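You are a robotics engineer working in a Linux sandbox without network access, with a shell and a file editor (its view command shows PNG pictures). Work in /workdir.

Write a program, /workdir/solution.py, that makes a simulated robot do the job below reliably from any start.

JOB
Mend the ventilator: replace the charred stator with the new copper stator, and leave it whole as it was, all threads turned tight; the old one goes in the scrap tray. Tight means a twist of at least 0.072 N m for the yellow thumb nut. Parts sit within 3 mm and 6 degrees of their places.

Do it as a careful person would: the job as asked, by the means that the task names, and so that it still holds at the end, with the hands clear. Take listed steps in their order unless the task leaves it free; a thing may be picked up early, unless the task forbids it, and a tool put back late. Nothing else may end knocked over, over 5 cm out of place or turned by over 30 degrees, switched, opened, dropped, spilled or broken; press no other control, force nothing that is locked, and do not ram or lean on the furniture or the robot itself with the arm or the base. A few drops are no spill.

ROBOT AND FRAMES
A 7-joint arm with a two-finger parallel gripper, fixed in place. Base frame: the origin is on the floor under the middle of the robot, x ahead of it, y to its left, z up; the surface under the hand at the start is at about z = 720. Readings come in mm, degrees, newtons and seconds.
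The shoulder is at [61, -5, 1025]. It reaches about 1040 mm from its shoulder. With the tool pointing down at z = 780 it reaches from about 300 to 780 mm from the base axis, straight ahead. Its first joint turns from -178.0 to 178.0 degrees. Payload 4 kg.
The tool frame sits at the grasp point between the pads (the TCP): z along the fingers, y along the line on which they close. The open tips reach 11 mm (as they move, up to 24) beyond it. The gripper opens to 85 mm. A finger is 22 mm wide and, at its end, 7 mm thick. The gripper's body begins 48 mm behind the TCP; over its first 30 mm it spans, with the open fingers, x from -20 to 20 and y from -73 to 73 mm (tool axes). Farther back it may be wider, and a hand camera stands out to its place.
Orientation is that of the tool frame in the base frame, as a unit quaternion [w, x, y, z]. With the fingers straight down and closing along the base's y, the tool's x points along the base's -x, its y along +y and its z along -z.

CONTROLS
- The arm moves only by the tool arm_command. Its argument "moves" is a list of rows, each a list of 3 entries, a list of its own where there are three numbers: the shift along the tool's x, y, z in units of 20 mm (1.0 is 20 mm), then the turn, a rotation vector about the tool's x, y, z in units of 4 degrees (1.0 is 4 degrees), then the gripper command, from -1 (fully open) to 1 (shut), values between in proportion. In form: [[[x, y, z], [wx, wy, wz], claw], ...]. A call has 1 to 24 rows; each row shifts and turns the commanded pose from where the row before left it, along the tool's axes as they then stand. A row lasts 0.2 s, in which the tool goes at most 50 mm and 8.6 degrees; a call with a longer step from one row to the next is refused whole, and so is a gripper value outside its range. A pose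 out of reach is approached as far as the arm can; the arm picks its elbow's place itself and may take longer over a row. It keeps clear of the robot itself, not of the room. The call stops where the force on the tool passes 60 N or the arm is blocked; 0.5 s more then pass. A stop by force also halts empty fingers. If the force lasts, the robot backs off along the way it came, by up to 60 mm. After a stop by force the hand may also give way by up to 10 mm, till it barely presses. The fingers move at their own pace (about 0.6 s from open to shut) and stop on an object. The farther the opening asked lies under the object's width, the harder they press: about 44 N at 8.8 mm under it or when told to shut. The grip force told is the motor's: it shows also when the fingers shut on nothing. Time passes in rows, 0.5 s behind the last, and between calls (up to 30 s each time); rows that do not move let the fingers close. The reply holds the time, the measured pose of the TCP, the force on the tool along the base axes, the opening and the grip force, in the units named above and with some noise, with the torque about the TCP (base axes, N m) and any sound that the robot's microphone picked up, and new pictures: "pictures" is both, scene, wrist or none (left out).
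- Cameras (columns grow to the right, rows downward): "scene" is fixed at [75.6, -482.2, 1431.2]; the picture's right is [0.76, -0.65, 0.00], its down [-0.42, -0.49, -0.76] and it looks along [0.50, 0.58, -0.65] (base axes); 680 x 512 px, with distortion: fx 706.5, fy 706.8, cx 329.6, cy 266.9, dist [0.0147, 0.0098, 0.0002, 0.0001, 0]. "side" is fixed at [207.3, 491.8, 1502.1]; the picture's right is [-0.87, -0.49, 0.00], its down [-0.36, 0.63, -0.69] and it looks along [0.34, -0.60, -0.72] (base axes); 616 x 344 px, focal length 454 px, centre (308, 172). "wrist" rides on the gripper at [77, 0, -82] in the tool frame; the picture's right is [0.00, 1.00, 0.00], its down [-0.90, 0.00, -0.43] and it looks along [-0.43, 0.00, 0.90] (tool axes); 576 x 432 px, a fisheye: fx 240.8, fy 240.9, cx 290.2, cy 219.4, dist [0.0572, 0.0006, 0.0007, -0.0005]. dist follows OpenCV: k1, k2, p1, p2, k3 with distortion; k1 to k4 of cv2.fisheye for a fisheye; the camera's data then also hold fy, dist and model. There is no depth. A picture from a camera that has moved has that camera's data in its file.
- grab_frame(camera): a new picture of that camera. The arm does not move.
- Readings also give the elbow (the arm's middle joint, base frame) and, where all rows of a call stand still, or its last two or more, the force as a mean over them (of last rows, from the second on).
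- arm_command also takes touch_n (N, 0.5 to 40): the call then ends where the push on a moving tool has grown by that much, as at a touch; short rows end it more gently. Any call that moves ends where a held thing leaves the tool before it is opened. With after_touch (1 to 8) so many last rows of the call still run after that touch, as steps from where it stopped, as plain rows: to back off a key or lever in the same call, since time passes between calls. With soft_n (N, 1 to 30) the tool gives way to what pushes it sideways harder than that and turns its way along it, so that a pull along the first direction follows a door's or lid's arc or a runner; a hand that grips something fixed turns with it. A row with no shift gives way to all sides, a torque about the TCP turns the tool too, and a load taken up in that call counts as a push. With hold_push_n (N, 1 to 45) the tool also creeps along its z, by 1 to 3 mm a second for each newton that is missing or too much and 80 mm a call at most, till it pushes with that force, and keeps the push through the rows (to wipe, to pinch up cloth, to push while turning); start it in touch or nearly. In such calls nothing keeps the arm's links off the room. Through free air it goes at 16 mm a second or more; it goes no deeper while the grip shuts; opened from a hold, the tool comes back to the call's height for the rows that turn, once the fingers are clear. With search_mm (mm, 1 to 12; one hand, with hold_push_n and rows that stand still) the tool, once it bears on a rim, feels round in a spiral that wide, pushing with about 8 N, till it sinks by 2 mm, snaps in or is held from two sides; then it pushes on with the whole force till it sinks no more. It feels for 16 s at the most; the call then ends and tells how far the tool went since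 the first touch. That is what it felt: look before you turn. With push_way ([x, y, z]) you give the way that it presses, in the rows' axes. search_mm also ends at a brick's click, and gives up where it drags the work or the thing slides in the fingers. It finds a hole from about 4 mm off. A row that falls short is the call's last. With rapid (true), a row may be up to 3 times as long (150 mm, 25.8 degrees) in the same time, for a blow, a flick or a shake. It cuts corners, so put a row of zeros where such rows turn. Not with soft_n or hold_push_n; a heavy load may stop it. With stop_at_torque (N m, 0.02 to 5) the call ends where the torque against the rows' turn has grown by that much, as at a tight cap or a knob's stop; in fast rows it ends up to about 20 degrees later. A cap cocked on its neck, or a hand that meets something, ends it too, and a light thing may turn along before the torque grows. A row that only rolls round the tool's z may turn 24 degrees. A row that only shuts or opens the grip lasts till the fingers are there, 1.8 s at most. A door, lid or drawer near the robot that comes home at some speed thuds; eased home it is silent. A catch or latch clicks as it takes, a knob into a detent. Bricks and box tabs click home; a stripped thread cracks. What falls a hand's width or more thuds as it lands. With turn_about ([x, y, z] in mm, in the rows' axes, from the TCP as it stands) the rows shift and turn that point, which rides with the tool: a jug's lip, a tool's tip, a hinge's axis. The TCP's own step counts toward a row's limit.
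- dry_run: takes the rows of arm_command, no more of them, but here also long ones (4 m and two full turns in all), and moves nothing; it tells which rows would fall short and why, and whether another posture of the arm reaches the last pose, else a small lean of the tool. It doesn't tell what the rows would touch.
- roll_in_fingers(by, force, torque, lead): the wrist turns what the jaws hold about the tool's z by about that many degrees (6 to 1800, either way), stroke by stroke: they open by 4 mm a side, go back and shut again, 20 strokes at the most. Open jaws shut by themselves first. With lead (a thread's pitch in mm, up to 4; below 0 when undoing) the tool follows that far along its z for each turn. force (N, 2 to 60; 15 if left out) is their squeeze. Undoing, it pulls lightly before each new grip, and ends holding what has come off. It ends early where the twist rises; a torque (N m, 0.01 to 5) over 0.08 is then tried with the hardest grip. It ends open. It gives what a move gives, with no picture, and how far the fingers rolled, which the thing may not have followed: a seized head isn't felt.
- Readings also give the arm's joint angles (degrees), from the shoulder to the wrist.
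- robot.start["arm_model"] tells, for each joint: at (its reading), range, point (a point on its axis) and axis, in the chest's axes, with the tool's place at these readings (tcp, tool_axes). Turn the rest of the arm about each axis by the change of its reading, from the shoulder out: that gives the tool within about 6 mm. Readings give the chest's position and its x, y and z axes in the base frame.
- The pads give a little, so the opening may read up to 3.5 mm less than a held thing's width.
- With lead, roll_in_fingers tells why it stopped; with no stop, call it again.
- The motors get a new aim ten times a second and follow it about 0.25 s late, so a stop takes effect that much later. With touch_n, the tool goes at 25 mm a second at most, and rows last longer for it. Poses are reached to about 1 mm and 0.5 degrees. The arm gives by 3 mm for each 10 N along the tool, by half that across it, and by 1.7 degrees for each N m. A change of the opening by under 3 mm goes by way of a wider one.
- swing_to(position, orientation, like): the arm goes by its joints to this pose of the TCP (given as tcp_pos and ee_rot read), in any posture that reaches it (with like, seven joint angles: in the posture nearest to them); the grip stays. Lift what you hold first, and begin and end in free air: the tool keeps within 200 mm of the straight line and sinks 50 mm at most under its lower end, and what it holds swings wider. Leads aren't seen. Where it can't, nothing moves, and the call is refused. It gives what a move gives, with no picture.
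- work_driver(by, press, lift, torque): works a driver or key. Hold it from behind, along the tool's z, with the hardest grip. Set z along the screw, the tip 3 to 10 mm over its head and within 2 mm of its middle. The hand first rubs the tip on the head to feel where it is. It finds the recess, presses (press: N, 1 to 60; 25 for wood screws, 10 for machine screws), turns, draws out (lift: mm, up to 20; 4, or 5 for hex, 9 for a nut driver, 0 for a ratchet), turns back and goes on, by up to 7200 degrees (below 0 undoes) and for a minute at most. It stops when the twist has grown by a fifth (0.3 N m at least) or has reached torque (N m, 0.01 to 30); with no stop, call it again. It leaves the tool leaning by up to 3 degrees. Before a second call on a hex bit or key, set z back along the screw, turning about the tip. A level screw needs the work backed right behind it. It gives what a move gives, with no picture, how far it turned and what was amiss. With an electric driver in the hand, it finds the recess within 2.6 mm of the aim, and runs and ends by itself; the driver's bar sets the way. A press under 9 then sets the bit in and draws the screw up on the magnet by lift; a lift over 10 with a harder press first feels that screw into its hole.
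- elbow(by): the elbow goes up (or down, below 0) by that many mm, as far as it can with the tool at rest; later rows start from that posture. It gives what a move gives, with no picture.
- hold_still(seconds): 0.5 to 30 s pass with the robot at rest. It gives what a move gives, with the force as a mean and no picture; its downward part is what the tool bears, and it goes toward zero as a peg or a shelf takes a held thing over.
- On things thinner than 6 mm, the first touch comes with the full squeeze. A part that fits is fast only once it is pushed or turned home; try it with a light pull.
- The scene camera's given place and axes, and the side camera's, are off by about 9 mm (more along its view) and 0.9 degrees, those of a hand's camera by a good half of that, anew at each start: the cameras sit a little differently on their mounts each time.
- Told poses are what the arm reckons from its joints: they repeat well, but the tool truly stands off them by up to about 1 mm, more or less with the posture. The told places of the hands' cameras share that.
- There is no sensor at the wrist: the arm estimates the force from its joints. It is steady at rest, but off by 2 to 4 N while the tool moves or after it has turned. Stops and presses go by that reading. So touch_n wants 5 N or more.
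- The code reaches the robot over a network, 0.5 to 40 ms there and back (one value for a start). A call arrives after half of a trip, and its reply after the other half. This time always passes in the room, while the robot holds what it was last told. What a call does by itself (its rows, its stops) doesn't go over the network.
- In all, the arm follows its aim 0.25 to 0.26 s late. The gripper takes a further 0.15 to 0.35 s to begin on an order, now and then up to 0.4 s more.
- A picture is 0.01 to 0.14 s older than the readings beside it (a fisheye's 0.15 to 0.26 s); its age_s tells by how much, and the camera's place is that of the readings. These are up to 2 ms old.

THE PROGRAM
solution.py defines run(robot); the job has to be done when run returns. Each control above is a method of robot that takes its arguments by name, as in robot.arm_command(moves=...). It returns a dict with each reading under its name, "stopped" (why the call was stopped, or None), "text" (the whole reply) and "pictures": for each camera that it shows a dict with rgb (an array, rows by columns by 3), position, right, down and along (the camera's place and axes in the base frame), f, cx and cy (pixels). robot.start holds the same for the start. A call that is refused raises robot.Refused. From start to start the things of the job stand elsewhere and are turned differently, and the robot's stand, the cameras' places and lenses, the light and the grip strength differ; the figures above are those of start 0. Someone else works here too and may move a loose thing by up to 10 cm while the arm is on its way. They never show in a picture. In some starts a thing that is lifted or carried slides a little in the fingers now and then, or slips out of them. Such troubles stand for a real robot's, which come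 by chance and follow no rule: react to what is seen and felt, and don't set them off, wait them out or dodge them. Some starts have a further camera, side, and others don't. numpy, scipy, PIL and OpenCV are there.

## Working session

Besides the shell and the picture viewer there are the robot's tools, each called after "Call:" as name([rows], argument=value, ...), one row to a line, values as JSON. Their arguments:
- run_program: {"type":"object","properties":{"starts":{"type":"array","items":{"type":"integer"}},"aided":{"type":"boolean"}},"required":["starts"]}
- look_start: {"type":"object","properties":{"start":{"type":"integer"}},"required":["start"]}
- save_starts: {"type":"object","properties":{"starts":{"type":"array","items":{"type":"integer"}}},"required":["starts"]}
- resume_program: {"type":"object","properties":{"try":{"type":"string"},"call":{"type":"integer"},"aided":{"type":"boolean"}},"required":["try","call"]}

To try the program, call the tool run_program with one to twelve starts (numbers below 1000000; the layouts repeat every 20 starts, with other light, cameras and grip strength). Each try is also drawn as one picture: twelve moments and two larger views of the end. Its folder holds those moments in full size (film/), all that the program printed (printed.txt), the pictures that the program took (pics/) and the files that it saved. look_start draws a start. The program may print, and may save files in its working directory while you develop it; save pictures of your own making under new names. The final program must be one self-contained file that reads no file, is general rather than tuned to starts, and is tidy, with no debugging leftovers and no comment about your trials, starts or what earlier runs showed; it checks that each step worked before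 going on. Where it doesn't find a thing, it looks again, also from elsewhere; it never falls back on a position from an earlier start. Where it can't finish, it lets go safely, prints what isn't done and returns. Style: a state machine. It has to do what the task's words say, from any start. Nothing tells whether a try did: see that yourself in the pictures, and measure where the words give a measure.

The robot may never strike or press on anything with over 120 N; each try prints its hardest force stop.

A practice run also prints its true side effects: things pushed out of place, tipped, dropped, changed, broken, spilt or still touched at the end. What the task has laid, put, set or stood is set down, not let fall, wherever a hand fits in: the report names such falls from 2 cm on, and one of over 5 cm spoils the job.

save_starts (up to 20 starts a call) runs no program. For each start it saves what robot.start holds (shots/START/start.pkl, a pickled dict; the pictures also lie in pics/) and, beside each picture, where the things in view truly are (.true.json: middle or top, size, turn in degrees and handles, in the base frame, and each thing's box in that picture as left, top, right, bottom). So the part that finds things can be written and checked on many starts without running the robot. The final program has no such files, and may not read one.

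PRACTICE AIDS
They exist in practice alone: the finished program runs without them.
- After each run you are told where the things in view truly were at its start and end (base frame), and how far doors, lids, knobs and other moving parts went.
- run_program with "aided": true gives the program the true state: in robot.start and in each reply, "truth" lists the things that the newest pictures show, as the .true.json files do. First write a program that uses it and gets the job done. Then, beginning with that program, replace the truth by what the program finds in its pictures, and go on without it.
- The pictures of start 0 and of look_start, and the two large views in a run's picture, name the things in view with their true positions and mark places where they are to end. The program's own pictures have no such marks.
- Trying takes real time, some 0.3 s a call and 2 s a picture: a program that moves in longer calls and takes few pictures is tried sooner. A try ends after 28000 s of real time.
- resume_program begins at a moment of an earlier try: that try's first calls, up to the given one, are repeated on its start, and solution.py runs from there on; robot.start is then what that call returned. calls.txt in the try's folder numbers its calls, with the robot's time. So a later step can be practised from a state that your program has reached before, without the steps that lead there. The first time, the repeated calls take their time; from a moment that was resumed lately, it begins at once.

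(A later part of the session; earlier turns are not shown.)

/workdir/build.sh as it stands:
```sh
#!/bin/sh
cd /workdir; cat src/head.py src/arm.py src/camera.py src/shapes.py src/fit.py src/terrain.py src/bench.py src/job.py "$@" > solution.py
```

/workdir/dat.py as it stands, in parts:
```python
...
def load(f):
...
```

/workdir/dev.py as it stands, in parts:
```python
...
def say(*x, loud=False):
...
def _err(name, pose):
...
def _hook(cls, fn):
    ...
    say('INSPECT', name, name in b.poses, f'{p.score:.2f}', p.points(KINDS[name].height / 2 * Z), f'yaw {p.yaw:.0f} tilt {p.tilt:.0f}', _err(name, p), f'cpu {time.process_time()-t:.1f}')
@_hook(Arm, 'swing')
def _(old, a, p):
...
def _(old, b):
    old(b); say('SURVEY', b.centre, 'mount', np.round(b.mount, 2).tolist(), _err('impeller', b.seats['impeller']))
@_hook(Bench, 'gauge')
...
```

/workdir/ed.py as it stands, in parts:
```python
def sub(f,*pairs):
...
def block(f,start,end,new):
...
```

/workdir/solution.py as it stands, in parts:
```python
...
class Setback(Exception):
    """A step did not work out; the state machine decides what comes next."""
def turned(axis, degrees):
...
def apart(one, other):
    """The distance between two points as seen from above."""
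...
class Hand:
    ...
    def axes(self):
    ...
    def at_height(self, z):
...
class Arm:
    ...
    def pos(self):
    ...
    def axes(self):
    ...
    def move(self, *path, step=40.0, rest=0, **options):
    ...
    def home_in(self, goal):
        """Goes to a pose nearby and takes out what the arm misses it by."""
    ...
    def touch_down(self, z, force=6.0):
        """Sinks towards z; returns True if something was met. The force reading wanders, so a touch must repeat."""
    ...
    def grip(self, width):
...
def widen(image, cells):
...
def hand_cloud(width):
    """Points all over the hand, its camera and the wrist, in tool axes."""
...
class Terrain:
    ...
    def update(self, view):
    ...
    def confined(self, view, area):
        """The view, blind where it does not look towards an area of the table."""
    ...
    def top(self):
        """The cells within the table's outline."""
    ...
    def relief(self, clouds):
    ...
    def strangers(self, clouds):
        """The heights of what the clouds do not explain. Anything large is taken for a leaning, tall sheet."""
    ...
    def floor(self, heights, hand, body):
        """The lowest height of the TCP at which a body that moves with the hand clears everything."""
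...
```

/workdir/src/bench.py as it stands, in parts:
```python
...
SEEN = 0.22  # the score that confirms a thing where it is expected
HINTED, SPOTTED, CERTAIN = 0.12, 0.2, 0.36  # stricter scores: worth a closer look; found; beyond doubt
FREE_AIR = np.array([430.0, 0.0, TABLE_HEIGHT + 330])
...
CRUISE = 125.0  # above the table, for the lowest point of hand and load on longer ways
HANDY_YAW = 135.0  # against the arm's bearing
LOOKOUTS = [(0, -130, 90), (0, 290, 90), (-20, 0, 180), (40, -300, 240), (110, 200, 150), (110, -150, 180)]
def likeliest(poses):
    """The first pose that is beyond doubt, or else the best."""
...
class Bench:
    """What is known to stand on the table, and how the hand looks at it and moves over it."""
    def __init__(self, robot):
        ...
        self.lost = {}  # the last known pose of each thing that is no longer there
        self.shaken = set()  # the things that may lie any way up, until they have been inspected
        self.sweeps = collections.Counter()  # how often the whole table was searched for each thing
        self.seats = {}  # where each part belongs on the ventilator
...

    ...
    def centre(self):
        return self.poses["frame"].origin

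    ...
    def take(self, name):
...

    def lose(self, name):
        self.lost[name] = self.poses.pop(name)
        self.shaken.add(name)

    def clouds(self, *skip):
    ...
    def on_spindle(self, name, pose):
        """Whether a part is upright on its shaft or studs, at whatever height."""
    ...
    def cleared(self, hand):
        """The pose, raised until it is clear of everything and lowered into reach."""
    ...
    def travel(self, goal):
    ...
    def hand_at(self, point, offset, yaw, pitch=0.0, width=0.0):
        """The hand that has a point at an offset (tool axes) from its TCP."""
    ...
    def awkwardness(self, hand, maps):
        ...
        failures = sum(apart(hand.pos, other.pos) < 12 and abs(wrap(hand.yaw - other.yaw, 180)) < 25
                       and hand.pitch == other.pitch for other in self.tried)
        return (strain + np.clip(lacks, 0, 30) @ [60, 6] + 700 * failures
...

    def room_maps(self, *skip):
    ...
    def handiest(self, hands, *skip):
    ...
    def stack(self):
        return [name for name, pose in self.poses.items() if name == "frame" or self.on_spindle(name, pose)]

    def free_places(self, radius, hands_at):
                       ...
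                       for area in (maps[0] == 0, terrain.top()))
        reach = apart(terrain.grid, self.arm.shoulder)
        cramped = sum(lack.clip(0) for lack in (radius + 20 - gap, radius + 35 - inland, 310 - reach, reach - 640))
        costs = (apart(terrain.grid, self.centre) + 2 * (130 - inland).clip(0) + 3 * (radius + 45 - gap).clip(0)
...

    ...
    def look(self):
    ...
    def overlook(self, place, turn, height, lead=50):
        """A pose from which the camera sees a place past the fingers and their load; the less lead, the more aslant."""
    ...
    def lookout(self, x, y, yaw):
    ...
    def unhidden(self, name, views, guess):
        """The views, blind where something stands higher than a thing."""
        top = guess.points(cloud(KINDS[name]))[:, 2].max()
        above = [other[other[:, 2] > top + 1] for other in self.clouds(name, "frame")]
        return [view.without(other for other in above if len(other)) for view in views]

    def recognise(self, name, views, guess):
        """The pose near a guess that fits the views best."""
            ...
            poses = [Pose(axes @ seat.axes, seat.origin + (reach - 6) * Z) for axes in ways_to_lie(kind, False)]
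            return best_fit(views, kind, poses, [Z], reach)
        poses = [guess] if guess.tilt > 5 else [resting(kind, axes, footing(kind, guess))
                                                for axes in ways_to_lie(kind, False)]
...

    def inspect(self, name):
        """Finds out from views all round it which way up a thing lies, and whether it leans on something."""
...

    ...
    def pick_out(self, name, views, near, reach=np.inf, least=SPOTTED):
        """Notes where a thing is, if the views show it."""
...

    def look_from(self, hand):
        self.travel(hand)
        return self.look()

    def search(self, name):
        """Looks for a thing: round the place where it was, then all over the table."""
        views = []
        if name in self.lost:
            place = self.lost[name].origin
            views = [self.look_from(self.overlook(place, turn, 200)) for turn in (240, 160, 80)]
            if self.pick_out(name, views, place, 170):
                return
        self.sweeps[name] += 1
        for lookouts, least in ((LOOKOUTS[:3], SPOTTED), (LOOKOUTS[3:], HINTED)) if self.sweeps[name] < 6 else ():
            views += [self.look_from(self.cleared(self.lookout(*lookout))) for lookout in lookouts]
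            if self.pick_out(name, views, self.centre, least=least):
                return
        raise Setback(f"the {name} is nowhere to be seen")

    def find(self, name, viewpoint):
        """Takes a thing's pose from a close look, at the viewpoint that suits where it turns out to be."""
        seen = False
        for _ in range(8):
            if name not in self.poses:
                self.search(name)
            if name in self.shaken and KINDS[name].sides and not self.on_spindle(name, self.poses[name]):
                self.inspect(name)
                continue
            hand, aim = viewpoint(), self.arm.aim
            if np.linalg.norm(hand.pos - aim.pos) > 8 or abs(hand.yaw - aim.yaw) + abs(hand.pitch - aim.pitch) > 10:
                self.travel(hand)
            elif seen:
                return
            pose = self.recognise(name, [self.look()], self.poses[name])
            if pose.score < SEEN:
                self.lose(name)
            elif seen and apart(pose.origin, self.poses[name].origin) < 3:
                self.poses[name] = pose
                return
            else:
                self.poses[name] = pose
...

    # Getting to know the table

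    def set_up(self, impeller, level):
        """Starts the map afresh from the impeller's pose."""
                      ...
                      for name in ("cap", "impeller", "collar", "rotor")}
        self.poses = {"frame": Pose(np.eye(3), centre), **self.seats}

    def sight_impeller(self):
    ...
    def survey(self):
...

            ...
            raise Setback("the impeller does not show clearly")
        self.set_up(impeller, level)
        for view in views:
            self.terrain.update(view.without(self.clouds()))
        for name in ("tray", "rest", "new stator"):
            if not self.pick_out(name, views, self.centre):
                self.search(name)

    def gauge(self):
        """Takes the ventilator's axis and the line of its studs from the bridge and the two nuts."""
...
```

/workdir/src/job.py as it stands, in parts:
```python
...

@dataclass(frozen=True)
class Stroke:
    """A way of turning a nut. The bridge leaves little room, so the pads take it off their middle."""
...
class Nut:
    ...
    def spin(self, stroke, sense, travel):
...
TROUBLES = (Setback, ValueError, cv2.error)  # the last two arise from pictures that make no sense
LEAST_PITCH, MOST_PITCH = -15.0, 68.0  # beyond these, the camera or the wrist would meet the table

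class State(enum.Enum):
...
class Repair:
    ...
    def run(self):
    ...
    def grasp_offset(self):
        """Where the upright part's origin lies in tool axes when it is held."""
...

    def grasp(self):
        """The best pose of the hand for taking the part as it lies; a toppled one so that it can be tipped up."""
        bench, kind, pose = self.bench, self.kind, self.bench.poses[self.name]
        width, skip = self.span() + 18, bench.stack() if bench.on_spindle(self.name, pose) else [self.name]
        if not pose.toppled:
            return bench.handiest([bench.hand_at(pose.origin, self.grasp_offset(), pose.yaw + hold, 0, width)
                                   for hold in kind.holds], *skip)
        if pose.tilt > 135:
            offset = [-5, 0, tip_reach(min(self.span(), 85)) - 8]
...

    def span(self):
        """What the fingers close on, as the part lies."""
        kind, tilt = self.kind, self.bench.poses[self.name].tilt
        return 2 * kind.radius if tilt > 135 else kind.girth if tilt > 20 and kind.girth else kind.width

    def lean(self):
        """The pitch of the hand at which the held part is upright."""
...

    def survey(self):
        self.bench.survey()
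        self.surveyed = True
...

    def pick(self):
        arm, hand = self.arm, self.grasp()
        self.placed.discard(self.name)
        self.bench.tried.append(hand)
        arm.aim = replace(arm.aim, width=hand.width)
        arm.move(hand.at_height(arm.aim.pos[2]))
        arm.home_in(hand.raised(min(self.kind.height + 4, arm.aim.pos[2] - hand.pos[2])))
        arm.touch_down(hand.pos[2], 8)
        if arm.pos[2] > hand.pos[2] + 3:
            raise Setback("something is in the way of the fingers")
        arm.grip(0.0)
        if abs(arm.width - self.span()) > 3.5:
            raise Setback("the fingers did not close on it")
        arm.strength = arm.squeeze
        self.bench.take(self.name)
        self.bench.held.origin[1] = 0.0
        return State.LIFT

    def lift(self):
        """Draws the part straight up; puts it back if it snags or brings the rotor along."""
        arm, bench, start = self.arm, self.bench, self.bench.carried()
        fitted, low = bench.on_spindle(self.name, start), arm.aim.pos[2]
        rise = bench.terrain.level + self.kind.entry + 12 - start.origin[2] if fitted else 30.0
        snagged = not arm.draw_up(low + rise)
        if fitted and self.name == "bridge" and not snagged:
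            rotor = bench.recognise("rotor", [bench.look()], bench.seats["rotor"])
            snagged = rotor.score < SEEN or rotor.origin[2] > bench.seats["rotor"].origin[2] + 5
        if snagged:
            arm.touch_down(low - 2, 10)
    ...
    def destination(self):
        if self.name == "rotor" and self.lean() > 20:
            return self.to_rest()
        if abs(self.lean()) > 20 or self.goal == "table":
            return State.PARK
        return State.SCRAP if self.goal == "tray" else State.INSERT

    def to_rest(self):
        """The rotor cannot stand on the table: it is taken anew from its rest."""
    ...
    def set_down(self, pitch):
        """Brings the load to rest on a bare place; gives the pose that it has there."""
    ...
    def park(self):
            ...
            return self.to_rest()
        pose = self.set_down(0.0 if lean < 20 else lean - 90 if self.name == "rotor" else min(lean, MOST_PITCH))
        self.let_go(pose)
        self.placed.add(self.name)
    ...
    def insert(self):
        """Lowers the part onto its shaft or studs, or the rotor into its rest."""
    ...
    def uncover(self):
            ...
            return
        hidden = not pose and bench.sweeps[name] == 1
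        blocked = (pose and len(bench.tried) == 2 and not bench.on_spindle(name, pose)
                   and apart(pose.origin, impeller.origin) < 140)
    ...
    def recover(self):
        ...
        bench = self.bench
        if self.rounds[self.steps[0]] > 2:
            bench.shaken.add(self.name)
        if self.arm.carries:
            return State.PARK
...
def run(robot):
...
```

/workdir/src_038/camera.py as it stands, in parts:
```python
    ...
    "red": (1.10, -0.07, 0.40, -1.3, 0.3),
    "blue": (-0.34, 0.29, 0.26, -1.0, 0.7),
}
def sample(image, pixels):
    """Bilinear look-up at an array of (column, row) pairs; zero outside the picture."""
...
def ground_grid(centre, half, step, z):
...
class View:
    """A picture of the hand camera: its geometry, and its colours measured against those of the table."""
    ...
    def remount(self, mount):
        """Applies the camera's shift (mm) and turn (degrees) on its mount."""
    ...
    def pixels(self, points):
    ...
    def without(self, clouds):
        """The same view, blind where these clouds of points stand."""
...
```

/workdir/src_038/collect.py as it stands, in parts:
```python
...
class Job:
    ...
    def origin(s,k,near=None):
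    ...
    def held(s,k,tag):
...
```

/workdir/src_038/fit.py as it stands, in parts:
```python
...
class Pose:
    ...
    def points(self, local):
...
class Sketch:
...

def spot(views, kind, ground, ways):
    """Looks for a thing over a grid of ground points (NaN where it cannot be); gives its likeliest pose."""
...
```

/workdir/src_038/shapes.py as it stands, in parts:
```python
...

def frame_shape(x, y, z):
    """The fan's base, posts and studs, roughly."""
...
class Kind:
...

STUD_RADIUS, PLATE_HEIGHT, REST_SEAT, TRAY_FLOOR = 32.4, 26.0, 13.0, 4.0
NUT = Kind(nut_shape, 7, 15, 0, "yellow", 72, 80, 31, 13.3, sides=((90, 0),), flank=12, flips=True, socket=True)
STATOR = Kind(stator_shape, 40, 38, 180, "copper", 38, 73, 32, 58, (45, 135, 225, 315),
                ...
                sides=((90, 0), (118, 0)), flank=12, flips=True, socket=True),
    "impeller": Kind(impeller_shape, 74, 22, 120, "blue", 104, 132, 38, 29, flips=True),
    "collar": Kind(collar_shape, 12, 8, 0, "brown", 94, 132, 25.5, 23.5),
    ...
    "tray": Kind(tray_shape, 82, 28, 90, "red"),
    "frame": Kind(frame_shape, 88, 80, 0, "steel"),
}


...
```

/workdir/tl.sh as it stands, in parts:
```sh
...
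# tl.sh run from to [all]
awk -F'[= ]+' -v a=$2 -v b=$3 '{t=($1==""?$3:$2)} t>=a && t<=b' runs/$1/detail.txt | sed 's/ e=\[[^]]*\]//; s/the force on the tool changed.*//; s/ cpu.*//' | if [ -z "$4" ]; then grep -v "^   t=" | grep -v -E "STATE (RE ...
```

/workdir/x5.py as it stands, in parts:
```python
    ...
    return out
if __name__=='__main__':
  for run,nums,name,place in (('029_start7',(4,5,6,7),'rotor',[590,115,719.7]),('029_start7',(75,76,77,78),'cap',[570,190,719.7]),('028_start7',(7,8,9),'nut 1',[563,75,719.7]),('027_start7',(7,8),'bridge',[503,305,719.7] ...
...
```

```bash
cd /workdir && cat > lg.sh <<'E'
#!/bin/sh
# lg.sh RUN t0 t1 maxlines
grep -v "^   \|PIC\|DRY\|SWING\|STATE RECOVER\|STATE LOCATE\|STATE LIFT" runs/$1/detail.txt | awk -v a=$2 -v b=$3 '{t=substr($1,3)+0; if(t>=a&&t<=b)print}' | sed "s/  */ /g; s/[(),']//g; s/ cpu.*//; s/array//g; s/ d \[[^]]*\]//" | cut -c1-125 | head -${4:-30}; echo
E
chmod +x lg.sh; ./lg.sh 040_start411 158 260 14; ./lg.sh 040_start409 1444 1601 12; cat dat.py | head -30; ls runs/034_start203/*.pkl | sed -n '30,40p' | xargs -n1 basename | tr '\n' ' '
```

```text
t=158 DROPPED impeller table [-21.8 150. 177. ] [[30.9 88.3 23.4] 17]
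t=158 SETBACK PARK [impeller table] dropped at [-21.8 150. 177. ]
t=174 SPOT impeller 0.44 [25.8 95.9 23. ] yaw 60 tilt 180 TRUE tilt 17 c [480.0 53.0 743.0]
t=184 SEE impeller free 0.34 [473.7 59.5 742.6] yaw 57.5 tilt 180 TRUE tilt 17 c [480.0 53.0 743.0]
t=195 SETBACK RECOVER [impeller table] the arm was stopped: out of reach at [ 29.8 106.4 43.9]
t=216 SEE impeller free 0.36 [479.1 58.4 742.6] yaw 63.4 tilt 180 TRUE tilt 17 c [486.0 53.0 743.0]
t=226 SETBACK RECOVER [impeller table] the arm was stopped: out of reach at [ 35.5 104.5 43.5]
t=248 SEE impeller free 0.35 [485.9 58.8 742.6] yaw 68.8 tilt 180 TRUE tilt 17 c [493.0 53.0 743.0]

t=1444 DROPPED impeller table [ -36.8 -149.7 176.3] [[ -14.3 -102.  18.4] 18]
t=1444 SETBACK PARK [impeller table] dropped at [ -36.8 -149.7 176.3]
t=1460 SPOT impeller 0.48 [-12.2 -89.5 23. ] yaw 12 tilt 180 TRUE tilt 18 c [436.0 -136.0 738.0]
t=1466 SEE impeller free 0.30 [ 439. -119.9 742.6] yaw 12.7 tilt 180 TRUE tilt 18 c [436.0 -136.0 738.0]
t=1476 SEE impeller free 0.30 [ 433.1 -113.9 742.6] yaw 5.8 tilt 180 TRUE tilt 19 c [429.0 -130.0 739.0]
t=1478 SEE impeller free 0.29 [ 433.1 -120.3 742.6] yaw 7.3 tilt 180 TRUE tilt 19 c [429.0 -130.0 739.0]
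t=1490 SEE impeller free 0.30 [ 423.6 -121.2 742.6] yaw 2.9 tilt 180 TRUE tilt 18 c [419.0 -133.0 738.0]
t=1494 SEE impeller free 0.31 [ 423.9 -124.1 742.6] yaw 3.3 tilt 180 TRUE tilt 18 c [419.0 -133.0 738.0]
t=1504 SETBACK RECOVER [impeller table] the arm was stopped: out of reach at [ -21.2 -100.9 39.6]
t=1516 SEE impeller free 0.30 [ 408.1 -119.9 742.6] yaw 2.8 tilt 180 TRUE tilt 18 c [403.0 -135.0 738.0]
t=1518 SEE impeller free 0.31 [ 408.6 -120.2 742.6] yaw 1.3 tilt 180 TRUE tilt 18 c [403.0 -135.0 738.0]
t=1528 SEE impeller free 0.36 [ 391.1 -129.6 742.6] yaw -3.7 tilt 180 ERR [ 1.1 -3.5 22.6] 0.3

import pickle,glob,cv2,numpy as np,os,re
RUNS=sorted(glob.glob('runs/02[01]_start*'),key=lambda r:int(r.split('start')[1]))
def load(f):
    d=pickle.load(open(f,'rb'))
    if d['rgb'].ndim<3: d['rgb']=cv2.imdecode(d['rgb'],1)
    return d
def find(run,tag): return sorted(glob.glob(f'{run}/[0-9][0-9][0-9]_{tag}.pkl'))
def sheet(ims,cols,f='v/a.png',labels=None):
    H=max(i.shape[0] for i in ims); W=max(i.shape[1] for i in ims)
    ims=[np.ascontiguousarray(np.pad(i,((0,H-i.shape[0]),(0,W-i.shape[1]),(0,0)))) for i in ims]
    for i,l in zip(ims,labels or []): cv2.putText(i,str(l),(3,12),0,0.42,(255,255,0),1)
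    while len(ims)%cols: ims.append(np.zeros_like(ims[0]))
    cv2.imwrite(f,np.vstack([np.hstack(ims[i:i+cols]) for i in range(0,len(ims),cols)])[:,:,::-1])
def lib(*names):
    g={}; exec(compile(''.join(open(f'src/{n}.py').read()+'\n' for n in ('head','arm','camera')+names),'lib','exec'),g); return g
def tr(d,name): return [t for t in d['truth'] if t['name']==name]
def centre(run): return np.array(tr(load(find(run,'survey')[2]),'white nose cap')[0]['centre'][:2]+[0.])
NAMES=dict(cap='white nose cap',impeller='blue impeller',collar='brown oil collar',nut='yellow thumb nut',bridge='bearing bridge',rotor='small rotor',old='charred stator',new='copper stator',rest='rotor rest',tray='scrap tray',leaflet='ventilator leaflet')
from scipy.spatial.transform import Rotation as Rot
def hand(d): return (np.array(d['tcp'],float),Rot.from_quat(np.roll(d['q'],-1)).as_matrix(),d['w'])
def Rz(a): return Rot.from_euler('z',a,degrees=True).as_matrix()
HT=dict(cap=21,impeller=22,collar=8,nut=15,bridge=26,rotor=105,old=38,new=38,rest=22,tray=28)
YOFF=dict(impeller=0,bridge=45,old=45,new=45)
def true_pose(d,k,near=None):
    l=tr(d,NAMES[k])
    if not l: return None
    near=np.array(d['tcp']) if near is None else near
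    t=min(l,key=lambda t:np.linalg.norm(np.array(t['centre'][:2])-near[:2]))
    p=np.array(t['centre'],float); p[2]=np.mean(t['foot_top_z'])-HT[k]/2
    if k=='impeller': p+=Rz(t['yaw']+90)@[0,10.7,0]
029_oldstator_locate.pkl 030_newstator_locate.pkl 031_newstator_insert.pkl 032_newstator_locate.pkl 033_rotor_locate.pkl 034_rotor_insert.pkl 035_rotor_locate.pkl 036_bridge_locate.pkl 037_bridge_insert.pkl 038_bridge_locate.pkl 039_nut2_locate.pkl 
```

```bash
cd /workdir && cat > x_frame.py <<'E'
from x_off import *
def view_of(f):
    d=pickle.load(open(f,'rb')); d['rgb']=cv2.imdecode(d['rgb'],1)
    return View(d,(np.array(d['tcp']),Rotation.from_quat(np.roll(d['q'],-1)).as_matrix(),d['w']),d['mount']),d
if __name__=='__main__':
    fs=[glob.glob('runs/034_start203/*newstator_insert.pkl')[0]]+sorted(glob.glob('runs/034_start203/*nut1_locate.pkl'))[:2]
    rows=[]
    for z in (2,26):
        row=[]
        for f in fs:
            v,d=view_of(f); c=d['poses']['frame'][1]
            g=ground_grid(c,100,0.45,c[2]+z); im=sample(d['rgb'],v.pixels(g)).copy(); im=(255*(im/255.)**0.6).astype('u1')
            for k in range(-100,101,20):
                p=int((k+100)/0.45); cv2.line(im,(p,0),(p,6),(255,0,0),1); cv2.line(im,(0,p),(6,p),(255,0,0),1)
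                for m in range(-100,101,20): cv2.circle(im,(p,int((m+100)/0.45)),1,(255,0,0),-1)
            cv2.putText(im,f'z={z} cam {np.round(v.pos-c)}',(10,20),0,0.5,(255,255,0),1); row.append(im)
        rows.append(np.hstack(row))
    cv2.imwrite('v/a.png',np.vstack(rows)[:,:,::-1])
E
python3 x_frame.py
```

```text
(no output)
```

View /workdir/v/a.png

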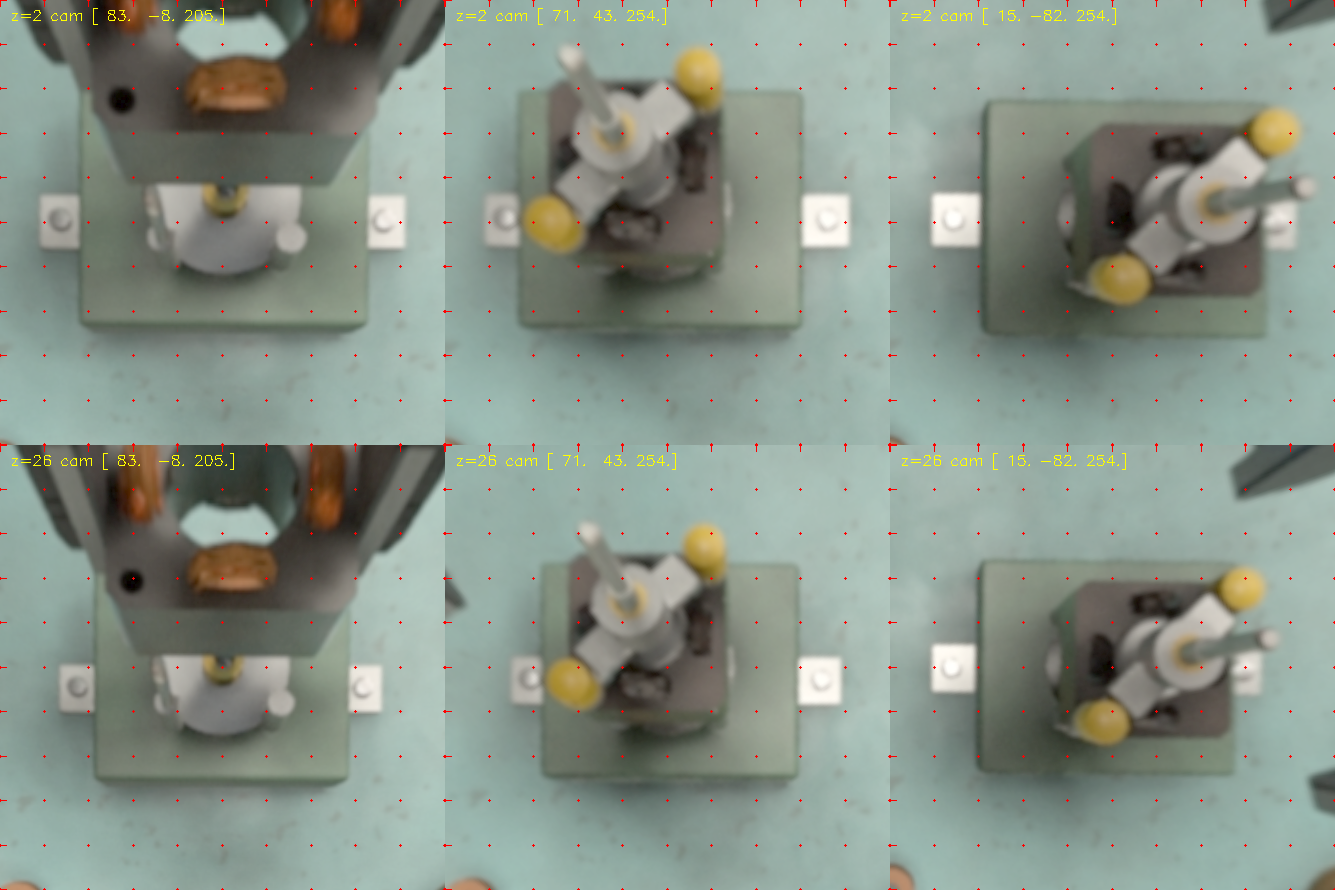

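```bash
cd /workdir
for s in 400 401 403 409; do grep -n "arm was stopped: .*forc" runs/040_start$s/detail.txt | cut -d: -f1 | head -2 | while read n; do sed -n "$((n-4)),$((n))p" runs/040_start$s/detail.txt | sed 's/ e=\[[^]]*\]//; s/j=\[[^]]*\]//; s/  */ /g' | cut -c1-150; echo; done; done; ./lg.sh 040_start401 681 800 6
```

```text
t=272 DRY True [513.6 91.1 759.1] turn 195 pitch -15
 t=273 n=1 p=[514.3 91.7 868.6] y=206.0 pi=-15 F=[0.3, 1.8, -0.4] w=40.3 gf=0.1 [] 
 t=275 n=7 p=[521.3 95.5 806.5] y=206.0 pi=-15 F=[0.8, 5.7, 40.7] w=41.8 gf=4.5 [] 
 t=276 n=2 p=[522.9 93.2 799.9] y=206.7 pi=-13 F=[-0.2, -0.4, -0.3] w=46.1 gf=0.1 [] stopped in row 2: the force on the tool passed its limit at 68 N 
t=276 SETBACK PICK [('cap', 'table')] the arm was stopped: stopped in row 2: the force on the tool passed its limit at 68 N (the readings a at [23.8 7

t=1200 STATE PICK [('cap', 'table')] 4
t=1200 DRY True [459.7 135.9 738.7] turn 159 pitch -15
 t=1201 n=1 p=[459. 135.5 868.5] y=177.7 pi=-15 F=[-0.1, -2.1, 1.0] w=40.7 gf=0.1 [] 
 t=1203 n=9 p=[463.8 136.8 816.4] y=175.6 pi=-13 F=[-0.8, -0.1, 0.9] w=58.1 gf=0.1 [] stopped in row 8: the force on the tool passed its limit at 73 N
t=1203 SETBACK PICK [('cap', 'table')] the arm was stopped: stopped in row 8: the force on the tool passed its limit at 73 N (the readings a at [13.4 

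t=2930 STATE PICK [('cap', 'ventilator')] 8
t=2930 DRY True [507.7 186.2 739.7] turn 157 pitch -15
 t=2931 n=1 p=[507.5 185.6 869.7] y=179.6 pi=-15 F=[0.0, -0.8, -1.6] w=40.3 gf=0.1 [] 
 t=2933 n=8 p=[512.9 188.4 816.5] y=177.5 pi=-12 F=[0.1, -1.7, -0.6] w=57.6 gf=0.1 [] stopped in row 7: the force on the tool passed its limit at 73 N
t=2933 SETBACK PICK [('cap', 'ventilator')] the arm was stopped: stopped in row 7: the force on the tool passed its limit at 73 N (the readings a at [

t=3674 STATE PICK [('cap', 'ventilator')] 11
t=3674 DRY True [507.7 185.9 739.9] turn 156 pitch -15
 t=3675 n=1 p=[507.1 185. 867.7] y=178.3 pi=-15 F=[1.7, -1.3, -0.8] w=40.3 gf=0.0 [] 
 t=3677 n=8 p=[510.1 191.2 798.5] y=177.0 pi=-14 F=[1.3, 0.2, -1.2] w=47.7 gf=0.2 [] stopped in row 8: the force on the tool passed its limit at 66 N 
t=3677 SETBACK PICK [('cap', 'ventilator')] the arm was stopped: stopped in row 8: the force on the tool passed its limit at 66 N (the readings a at [

t=218 STATE PICK [('cap', 'table')] 3
t=218 DRY True [454.8 41.1 743. ] turn 225 pitch -15
 t=219 n=1 p=[457. 41.1 868.1] y=230.5 pi=-15 F=[-0.1, -1.5, 1.4] w=41.2 gf=0.0 [] 
 t=221 n=8 p=[467.1 42.2 804.2] y=229.2 pi=-14 F=[2.4, 0.9, 7.4] w=43.7 gf=0.9 [] stopped in row 8: the force on the tool passed its limit at 65 N (th
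t=221 SETBACK PICK [('cap', 'table')] the arm was stopped: stopped in row 8: the force on the tool passed its limit at 65 N (the readings a at [16.8 7

t=681 DROPPED cap table [ 12.1 89.3 162. ] [[ -0.4 -0.2 137.3] 0]
t=681 SETBACK PARK [cap table] dropped at [ 12.1 89.3 162. ]
t=697 SPOT cap 0.33 [ 2.6 73.6 26. ] yaw 0 tilt 0 ERR [ 3.1 73.8 -100.3] 0.0
t=738 INSPECT cap False 0.11 [464.7 150.8 756.2] yaw 0 tilt 0 ERR [ 14.7 85.8 -100.3] 0.0
t=768 SPOT cap 0.33 [ 3.2 72.7 26. ] yaw 0 tilt 0 ERR [ 3.6 72.8 -100.3] 0.0
```

```bash
cd /workdir && python3 - <<'E'
from ed import *
# ---- shapes
block('src/shapes.py','def frame_shape(','@dataclass(frozen=True)\nclass Kind','''def base_shape(x, y, z):
    """Its lugs lie on the x axis."""
    return [(both(np.abs(x) - 60, np.abs(y) - 50, between(z, 0, BASE_HEIGHT)), "green")]


def lug_shape(x, y, z):
    return [(both(np.abs(x) - 11, np.abs(y) - 12, between(z, 0, 6)), "white")]


def posts_shape(x, y, z):
    """The room that the end shield and the studs take up."""
    return [(both(np.hypot(x, y) - 37, between(z, BASE_HEIGHT, 80)), "steel")]


''')
sub('src/shapes.py','STUD_RADIUS, PLATE_HEIGHT, REST_SEAT, TRAY_FLOOR = 32.4, 26.0, 13.0, 4.0\n',
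 'STUD_RADIUS, LUG_RADIUS, BASE_HEIGHT, REST_SEAT, TRAY_FLOOR = 32.4, 71.0, 18.0, 13.0, 4.0\nLUG = Kind(lug_shape, 17, 6, 180, "white")\n',
 '''    "frame": Kind(frame_shape, 88, 80, 0, "steel"),
}
''','''    "base": Kind(base_shape, 79, 18, 180, "green"),
    "posts": Kind(posts_shape, 37, 80, 0, "steel"),
    "lug 1": LUG,
    "lug 2": LUG,
}
FRAME = ("base", "posts", "lug 1", "lug 2")
''','''104, 132, 38, 29, flips=True),''','''104, 132, 38, 29),''')
sub('src/camera.py','''    "blue": (''','''    "green": (0.12, -0.10, 0.15, -2.0, -0.2),
    "blue": (''')

# ---- bench
B='src/bench.py'
sub(B,'return self.poses["frame"].origin','return self.poses["base"].origin',
'''if name == "frame" or self.on_spindle(name, pose)]''','''if name in FRAME or self.on_spindle(name, pose)]''',
'''self.clouds(name, "frame")]''','''self.clouds(name, *FRAME)]''',
'''and hand.pitch == other.pitch for''','''and abs(hand.pitch - other.pitch) < 10 for''',
'''        self.shaken = set()  # the things that may lie any way up, until they have been inspected''',
'''        self.shaken = set()  # the parts that may lie any way up, until they have been inspected''',
'''        self.sweeps = collections.Counter()  # how often the whole table was searched for each thing''',
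'''        self.vain_searches = collections.Counter()''',
'''    def lose(self, name):
        self.lost[name] = self.poses.pop(name)
        self.shaken.add(name)
''','''    def lose(self, name):
        self.lost.setdefault(name, self.poses.pop(name))
        self.shaken.add(name)
''',
'''        reach = apart(terrain.grid, self.arm.shoulder)
''','''        gap, reach = np.minimum(gap, apart(terrain.grid, self.centre) - FAN_ROOM), apart(terrain.grid, self.arm.shoulder)
''',
'''HANDY_YAW = 135.0''','''FAN_ROOM = 93.0  # round the ventilator's axis, where nothing is set down
HANDY_YAW = 135.0''',
'''            return best_fit(views, kind, poses, [Z], reach)
''','''            pose = best_fit(views, kind, poses, [Z], reach)
            return pose if pose.origin[2] > seat.origin[2] - 8 else replace(pose, score=0.0)
''')
block(B,'    def inspect(self, name):','    # Getting to know the table','''    def look_from(self, hand):
        self.travel(hand)
        return self.look()

    def inspect(self, name):
        """Finds out from views all round it which way up a part lies, and whether it leans on something."""
        kind, place = KINDS[name], footing(KINDS[name], self.poses[name])
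        views = [self.look_from(self.overlook(place, turn, place[2] - self.terrain.level + 85, -30))
                 for turn in (285, 205, 125, 45)]
        self.poses[name] = any_way_up(self.unhidden(name, views, self.poses[name]), kind, place)
        return self.poses[name].score > SPOTTED

    def floors(self, name):
        """The heights at which a thing can rest, each with what carries it there and what else lies below."""
        yield 0.0, ()
        if name == "rotor":
            yield REST_SEAT, ("rest",)
        if name in self.lost and KINDS[name].seat:
            stators = [other for other in self.stack() if "stator" in other]
            bare = "old stator" in self.seats and not stators
            yield BASE_HEIGHT, ("base",)
            yield TRAY_FLOOR, ("tray",)
            yield STATOR.seat + (-4 if bare else 31), ("posts", "base", *stators)
            if "impeller" in self.poses:
                yield self.poses["impeller"].origin[2] + 9 - self.terrain.level, ("impeller", *self.stack())

    def sightings(self, name, views, near, reach):
        """The likeliest pose of a thing within reach of a point, for each place where it could rest."""
        kind, terrain = KINDS[name], self.terrain
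        if name in self.seats and name in self.lost and apart(self.lost[name].origin, self.centre) < 120:
            yield self.recognise(name, views, self.seats[name])
        area = terrain.top() & (widen(terrain.strangers(self.clouds(self.load)) > 45, 4) == 0)
        views = [terrain.confined(view, area) for view in views]
        area &= apart(terrain.grid, near) < reach
        for rise, below in self.floors(name):
            ground, others = terrain.grid + rise * Z, self.clouds(*below)
            ground[~area, 2] = np.nan
            if below and below[0] in self.poses:
                ground[widen(terrain.relief([self.poses[below[0]].points(cloud(KINDS[below[0]]))]), 3) == 0, 2] = np.nan
            ways = ways_to_lie(kind, name in self.shaken and "rest" not in below)
            yield spot([view.without(others) for view in views], kind, ground, ways)

    def search(self, name):
        """Gives the poses that a thing may have: round the place where it was, then all over the table."""
        stages = [([self.lookout(*lookout) for lookout in lookouts], self.centre, np.inf, least)
                  for lookouts, least in ((LOOKOUTS[:3], SPOTTED), (LOOKOUTS[3:], HINTED))]
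        if name in self.lost:
            place = self.lost[name].origin
            stages.insert(0, ([self.overlook(place, turn, 200) for turn in (240, 160, 80)], place, 170, CLEAR))
        views, rejected = [], []
        for hands, near, reach, least in stages if self.vain_searches[name] < 3 else ():
            views += [self.look_from(self.cleared(hand)) for hand in hands]
            for _ in range(2):
                pose = likeliest(self.sightings(name, [view.without(rejected) for view in views], near, reach))
                if pose.score < least:
                    break
                yield pose
                rejected.append(pose.points(cloud(KINDS[name])))
        self.vain_searches[name] += 1
        raise Setback(f"the {name} is nowhere to be seen")

    def confirm(self, name, viewpoint):
        """Takes a thing's pose from a close look, at the viewpoint that suits where it turns out to be."""
        if name in self.shaken and KINDS[name].seat and not self.on_spindle(name, self.poses[name]):
            if not self.inspect(name):
                return False
        self.shaken.discard(name)
        for looks in range(4):
            hand, aim, guess = viewpoint(), self.arm.aim, self.poses[name]
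            if np.linalg.norm(hand.pos - aim.pos) > 8 or abs(hand.yaw - aim.yaw) + abs(hand.pitch - aim.pitch) > 10:
                self.travel(hand)
            elif looks:
                break
            pose = self.recognise(name, [self.look()], guess)
            if pose.score < SEEN:
                return False
            self.poses[name] = pose
            if looks and apart(pose.origin, guess.origin) < 3:
                break
        self.lost.pop(name, None)
        return True

    def find(self, name, viewpoint):
        """Looks at a thing where it should be; if it is not there, wherever it may be."""
        for pose in itertools.chain([self.poses[name]] if name in self.poses else [], self.search(name)):
            self.poses[name] = pose
            if self.confirm(name, viewpoint):
                return
            self.lose(name)

''')
sub(B,'HINTED, SPOTTED, CERTAIN = 0.12, 0.2, 0.36  # stricter scores: worth a closer look; found; beyond doubt',
 'HINTED, SPOTTED, CLEAR, CERTAIN = 0.12, 0.2, 0.26, 0.36  # stricter scores, for a thing that is searched for',
'''        self.poses = {"frame": Pose(np.eye(3), centre), **self.seats}
''','''        self.poses = {"base": Pose(np.eye(3), centre), "posts": Pose(np.eye(3), centre), **self.seats}
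''',
'''        self.set_up(impeller, level)
        for view in views:
            self.terrain.update(view.without(self.clouds()))
        for name in ("tray", "rest", "new stator"):
            if not self.pick_out(name, views, self.centre):
                self.search(name)
''','''        self.set_up(impeller, level)
        self.sight_base(views[:3])
        for view in views:
            self.terrain.update(view.without(self.clouds()))
        for name in ("tray", "rest", "new stator"):
            pose = likeliest(self.sightings(name, views, self.centre, np.inf))
            self.poses[name] = pose if pose.score > SPOTTED else next(self.search(name))
''',
'''    def survey(self):
''','''    def sight_base(self, views):
        """Notes how the ventilator's base and its two lugs are turned."""
        kind, base = KINDS["base"], self.poses["base"]
        views = self.unhidden("base", views, base)
        guesses = scan(views, kind, [Pose(spin(yaw), self.centre) for yaw in range(0, 180, 6)], [X, Y], 2)
        base.axes = refine(views, kind, guesses[0], [X, Y], [Z]).axes
        for name, side in (("lug 1", 1), ("lug 2", -1)):
            self.poses[name] = Pose(base.axes, base.points(side * LUG_RADIUS * X))

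    def survey(self):
''')
sub('src/fit.py','''def spot(views''','''def any_way_up(views, kind, place):
    """The best match for a part near a place: as it would lie there, unless it clearly leans or lies higher."""
    lying = loose_fit(views, kind, ways_to_lie(kind, True), place, 12, 8)
    guesses = [lying, *scan(views, kind, [lying], [X, Y, Z], 14)]
    if kind is not NUT:
        guesses += [pose for pose in tumbled(views, kind, place) if kind.sides or pose.tilt < 90]
    leaning = max((judged(views, kind, refine(views, kind, guess, [X, Y, Z], [X, Y, Z])) for guess in guesses),
                  key=lambda pose: pose.score)
    return leaning if leaning.score > lying.score + 0.05 else lying


def spot(views''')

# ---- job
J='src/job.py'
sub(J,'''        width, skip = self.span() + 18, bench.stack() if bench.on_spindle(self.name, pose) else [self.name]
        if not pose.toppled:
            return bench.handiest([bench.hand_at(pose.origin, self.grasp_offset(), pose.yaw + hold, 0, width)
                                   for hold in kind.holds], *skip)
''','''        width, skip = self.span() + 18, self.own_things()
        if pose.tilt < LYING:
            yaws = pose.yaw + np.array(kind.holds)
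            ahead, aside, up = np.transpose([pose.axes[:, 2] @ spin(yaw) for yaw in yaws])
            pitches = np.degrees(np.arctan2(ahead, up)).clip(LEAST_PITCH, 30)
            level = np.abs(aside) < np.abs(aside).min() + 0.15
            return bench.handiest([bench.hand_at(pose.origin, self.grasp_offset(), yaw, pitch, width)
                                   for yaw, pitch in zip(yaws[level], pitches[level])], *skip)
''',
'''    def grasp(self):
        """The best pose of the hand for taking the part as it lies; a toppled one so that it can be tipped up."""
''','''    def own_things(self):
        """What the hand is meant to come close to when it takes the part."""
        return self.bench.stack() if self.bench.on_spindle(self.name, self.bench.poses[self.name]) else [self.name]

    def grasp(self):
        """The best pose of the hand for taking the part as it lies; a toppled one so that it can be tipped up."""
''',
'kind.girth if tilt > 20 and kind.girth','kind.girth if tilt >= LYING and kind.girth',
'''LEAST_PITCH, MOST_PITCH =''','''LYING = 50.0  # a part that is tilted less than this only leans
LEAST_PITCH, MOST_PITCH =''',
'''        if self.name == "rotor" and self.lean() > 20:
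            return self.to_rest()
        if abs(self.lean()) > 20 or self.goal == "table":
            return State.PARK
''','''        unsure = self.name in self.bench.shaken and self.goal == "ventilator"
        if self.name == "rotor" and self.lean() > LYING:
            return self.to_rest()
        if abs(self.lean()) > 20 or unsure or self.goal == "table":
            return State.PARK
''',
'''        pose = self.set_down(0.0 if lean < 20 else lean - 90 if self.name == "rotor" else min(lean, MOST_PITCH))
''','''        pitch = 0.0 if lean < -LYING or abs(lean) < 5 else lean - 90 if self.name == "rotor" else lean
        pose = self.set_down(np.clip(pitch, LEAST_PITCH, MOST_PITCH))
''',
'''        hidden = not pose and bench.sweeps[name] == 1
        blocked = (pose and len(bench.tried) == 2''','''        hidden = not pose and bench.vain_searches[name] == 1
        blocked = (pose and len(bench.tried) == 3''',
'''        if self.rounds[self.steps[0]] > 2:
            bench.shaken.add(self.name)
''','''        if self.rounds[self.steps[0]] > 2:
            bench.shaken.add(self.name)
''')
block(J,'    def pick(self):','    def lift(self):','''    def pick(self):
        """Takes the part. One that leans or is hard to get at is taken as it comes, and counts as shaken."""
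        arm, bench, kind, hand = self.arm, self.bench, self.kind, self.grasp()
        pose = bench.poses[self.name]
        leans = 5 < pose.tilt < LYING
        anyhow = leans or (bench.tried and not bench.on_spindle(self.name, pose))
        self.placed.discard(self.name)
        bench.tried.append(hand)
        arm.aim = replace(arm.aim, width=hand.width)
        arm.move(hand.at_height(arm.aim.pos[2]))
        clear = bench.terrain.floor(bench.room_maps(*self.own_things())[0], hand, hand_cloud(round(hand.width))) + 6
        arm.home_in(hand.at_height(min(max(hand.pos[2] + kind.height + 4, clear), arm.aim.pos[2])))
        arm.touch_down(hand.pos[2], 8)
        short = arm.pos[2] - hand.pos[2]
        if short > (0.6 * kind.height if anyhow else 3):
            raise Setback("something is in the way of the fingers")
        arm.grip(0.0)
        misfit = abs(arm.width - self.span())
        if misfit > (max(0.42 * self.span(), 3.5) if anyhow else 3.5):
            raise Setback("the fingers did not close on it")
        if leans or short > 3 or misfit > 3.5:
            bench.shaken.add(self.name)
        arm.strength = arm.squeeze
        bench.take(self.name)
        bench.held.origin[1] = 0.0
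        return State.LIFT

''')
E
grep -n '"frame"\|PLATE_HEIGHT\|sweeps\|pick_out' src/{arm,camera,shapes,fit,terrain,bench,job}.py dev.py t_drop2.py x_off.py | cut -c1-140; ./build.sh; python3 -m py_compile solution.py; awk 'length>120{print FILENAME": "FNR}' solution.py
```

```text
dev.py:47:@_hook(Bench, 'pick_out')
t_drop2.py:29:        j.steps = [(name, goal)]; j.rounds.clear(); b.sweeps.clear(); _S.update(drops=drops, fuse=None)
solution.py: 1145
```

```bash
cd /workdir && python3 - <<'E'
from ed import *
B='src/bench.py'
block(B,'    def floors(self, name):','    def search(self, name):','''    def footprint(self, name):
        return widen(self.terrain.relief([self.poses[name].points(cloud(KINDS[name]))]), 3) > 0

    def floors(self, name):
        """Where a thing can rest: the height, the cells of the map, and the things that then lie below it."""
        yield 0.0, True, ()
        if name == "rotor":
            yield REST_SEAT, True, ("rest",)
        if name in self.lost and KINDS[name].seat:
            stators = [other for other in self.stack() if "stator" in other]
            bare = "old stator" in self.seats and not stators
            yield BASE_HEIGHT, self.footprint("base"), ("base",)
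            yield STATOR.seat + (-4 if bare else 31), self.footprint("posts"), ("posts", "base", *stators)
            for other, rise, below in (("tray", TRAY_FLOOR, ()), ("impeller", 9.0, self.stack())):
                if other in self.poses:
                    rise += self.poses[other].origin[2] - self.terrain.level
                    yield rise, self.footprint(other), (other, *below)

    def sightings(self, name, views, near, reach):
        """The likeliest pose of a thing within reach of a point, for each place where it could rest."""
        kind, terrain = KINDS[name], self.terrain
        if name in self.seats and name in self.lost and apart(self.lost[name].origin, self.centre) < 120:
            yield self.recognise(name, views, self.seats[name])
        area = terrain.top() & (widen(terrain.strangers(self.clouds(self.load)) > 45, 4) == 0)
        views = [terrain.confined(view, area) for view in views]
        area &= apart(terrain.grid, near) < reach
        for rise, cells, below in self.floors(name):
            ground, others = terrain.grid + rise * Z, self.clouds(*below)
            ground[~(area & cells), 2] = np.nan
            ways = ways_to_lie(kind, name in self.shaken and "rest" not in below)
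            yield spot([view.without(others) for view in views], kind, ground, ways)

''')
sub(B,'''        gap, reach = np.minimum(gap, apart(terrain.grid, self.centre) - FAN_ROOM), apart(terrain.grid, self.arm.shoulder)
''','''        gap = np.minimum(gap, apart(terrain.grid, self.centre) - FAN_ROOM)
        reach = apart(terrain.grid, self.arm.shoulder)
''')
sub('src/fit.py','[lying], [X, Y, Z], 14)','[lying], [X, Y, 1.5 * Z], 14)')
sub('src/job.py','self.lean() > LYING:','self.lean() > 20:')
# dev hooks
block('dev.py',"@_hook(Bench, 'pick_out')","@_hook(Arm, 'swing')",'''@_hook(Bench, 'search')
def _(old, b, name):
    for p in old(b, name):
        say('SPOT', name, f'{p.score:.2f}', p.origin - b.centre, f'yaw {p.yaw:.0f} tilt {p.tilt:.0f}', _err(name, p)); yield p
@_hook(Bench, 'inspect')
def _(old, b, name):
    t = time.process_time(); ok = old(b, name); p = b.poses[name]
    say('INSPECT', name, ok, f'{p.score:.2f}', p.points(KINDS[name].height / 2 * Z), f'yaw {p.yaw:.0f} tilt {p.tilt:.0f}', _err(name, p), f'cpu {time.process_time()-t:.1f}'); return ok
''')
sub('dev.py',"say('SURVEY', b.centre,","say('SURVEY', b.centre, f\"base {b.poses['base'].yaw:.0f}\",")
sub('t_drop2.py','b.sweeps.clear()','b.vain_searches.clear()')
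E
cat > x_base.py <<'E'
from x_frame import *
import multiprocessing as mp
def fresh(d):
    b=Bench.__new__(Bench); b.load=b.held=None; b.lost={}; b.shaken=set()
    ax,o=d['poses']['impeller']; b.set_up(Pose(ax,o),d['poses']['frame'][1][2]); return b
def one(run):
    cv2.setNumThreads(1)
    fs=sorted(glob.glob(run+'/*_survey.pkl')); d=view_of(sorted(glob.glob(run+'/*cap_locate.pkl'))[0])[1]
    vs=[view_of(f)[0] for f in fs[-6:-3]]
    for v in vs: v.remount(d['mount'])
    b=fresh(d); t=time.time(); b.sight_base(vs); t=time.time()-t
    k=KINDS['base']; u=b.unhidden('base',vs,b.poses['base'])
    sc=[refine(u,k,Pose(spin(y),b.centre),[X,Y],[Z]).score for y in (90,0)]
    c=sample(vs[0].soft,vs[0].pixels(b.centre+np.array([[-42,-52,18],[42,-52,18]])))
    return f"{run[5:]} yaw {b.poses['base'].yaw:.1f} s90 {sc[0]:.2f} s0 {sc[1]:.2f} {t:.1f}s col {np.round(c.mean(0),2).tolist()}"
if __name__=='__main__':
    print('\n'.join(mp.Pool(4).map(one,sorted(glob.glob('runs/03[24]_start*')+glob.glob('runs/040_start*')))))
E
nproc; OMP_NUM_THREADS=1 python3 x_base.py | cut -c1-100
```

```text
2
032_start100 yaw 89.9 s90 0.49 s0 0.35 2.4s col [-0.3199999928474426, 0.07000000029802322, -0.100000
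032_start105 yaw 90.0 s90 0.49 s0 0.34 2.8s col [-0.3199999928474426, 0.07999999821186066, -0.100000
032_start106 yaw 89.5 s90 0.53 s0 0.38 2.1s col [-0.3400000035762787, 0.07000000029802322, -0.100000
032_start117 yaw 89.9 s90 0.50 s0 0.35 2.5s col [-0.28999999165534973, 0.07000000029802322, -0.10999
032_start118 yaw 89.9 s90 0.53 s0 0.38 2.7s col [-0.3499999940395355, 0.07999999821186066, -0.100000
032_start119 yaw 89.7 s90 0.49 s0 0.35 2.8s col [-0.3499999940395355, 0.07999999821186066, -0.100000
034_start201 yaw 90.2 s90 0.51 s0 0.36 2.6s col [-0.30000001192092896, 0.09000000357627869, -0.10000
034_start202 yaw 90.0 s90 0.52 s0 0.36 2.9s col [-0.3100000023841858, 0.07999999821186066, -0.100000
034_start203 yaw 90.0 s90 0.44 s0 0.36 3.5s col [-0.3499999940395355, 0.07999999821186066, -0.100000
034_start204 yaw 90.3 s90 0.50 s0 0.34 3.0s col [-0.3199999928474426, 0.09000000357627869, -0.100000
034_start207 yaw 89.7 s90 0.51 s0 0.36 2.9s col [-0.3199999928474426, 0.07000000029802322, -0.109999
034_start208 yaw 90.0 s90 0.49 s0 0.30 3.3s col [-0.3199999928474426, 0.07999999821186066, -0.100000
034_start210 yaw 90.0 s90 0.50 s0 0.35 3.4s col [-0.3100000023841858, 0.07999999821186066, -0.100000
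034_start212 yaw 89.7 s90 0.54 s0 0.18 3.0s col [-0.3100000023841858, 0.07000000029802322, -0.109999
034_start213 yaw 89.9 s90 0.46 s0 0.25 3.5s col [-0.30000001192092896, 0.05999999865889549, -0.11999
034_start215 yaw 89.8 s90 0.47 s0 0.36 3.2s col [-0.38999998569488525, 0.09000000357627869, -0.10000
034_start225 yaw 89.6 s90 0.50 s0 0.35 3.0s col [-0.30000001192092896, 0.07999999821186066, -0.10000
034_start246 yaw 89.6 s90 0.43 s0 0.35 3.2s col [-0.3400000035762787, 0.07000000029802322, -0.109999
040_start400 yaw 89.5 s90 0.52 s0 0.37 3.2s col [-0.33000001311302185, 0.07999999821186066, -0.10999
040_start401 yaw 89.9 s90 0.49 s0 0.35 2.7s col [-0.3199999928474426, 0.07999999821186066, -0.100000
040_start403 yaw 90.0 s90 0.50 s0 0.35 3.1s col [-0.25999999046325684, 0.07000000029802322, -0.10000
040_start406 yaw 89.4 s90 0.48 s0 0.35 3.1s col [-0.3400000035762787, 0.07000000029802322, -0.100000
040_start409 yaw 90.3 s90 0.47 s0 0.34 2.8s col [-0.36000001430511475, 0.09000000357627869, -0.10000
040_start411 yaw 89.3 s90 0.49 s0 0.35 3.0s col [-0.33000001311302185, 0.07000000029802322, -0.10000
```

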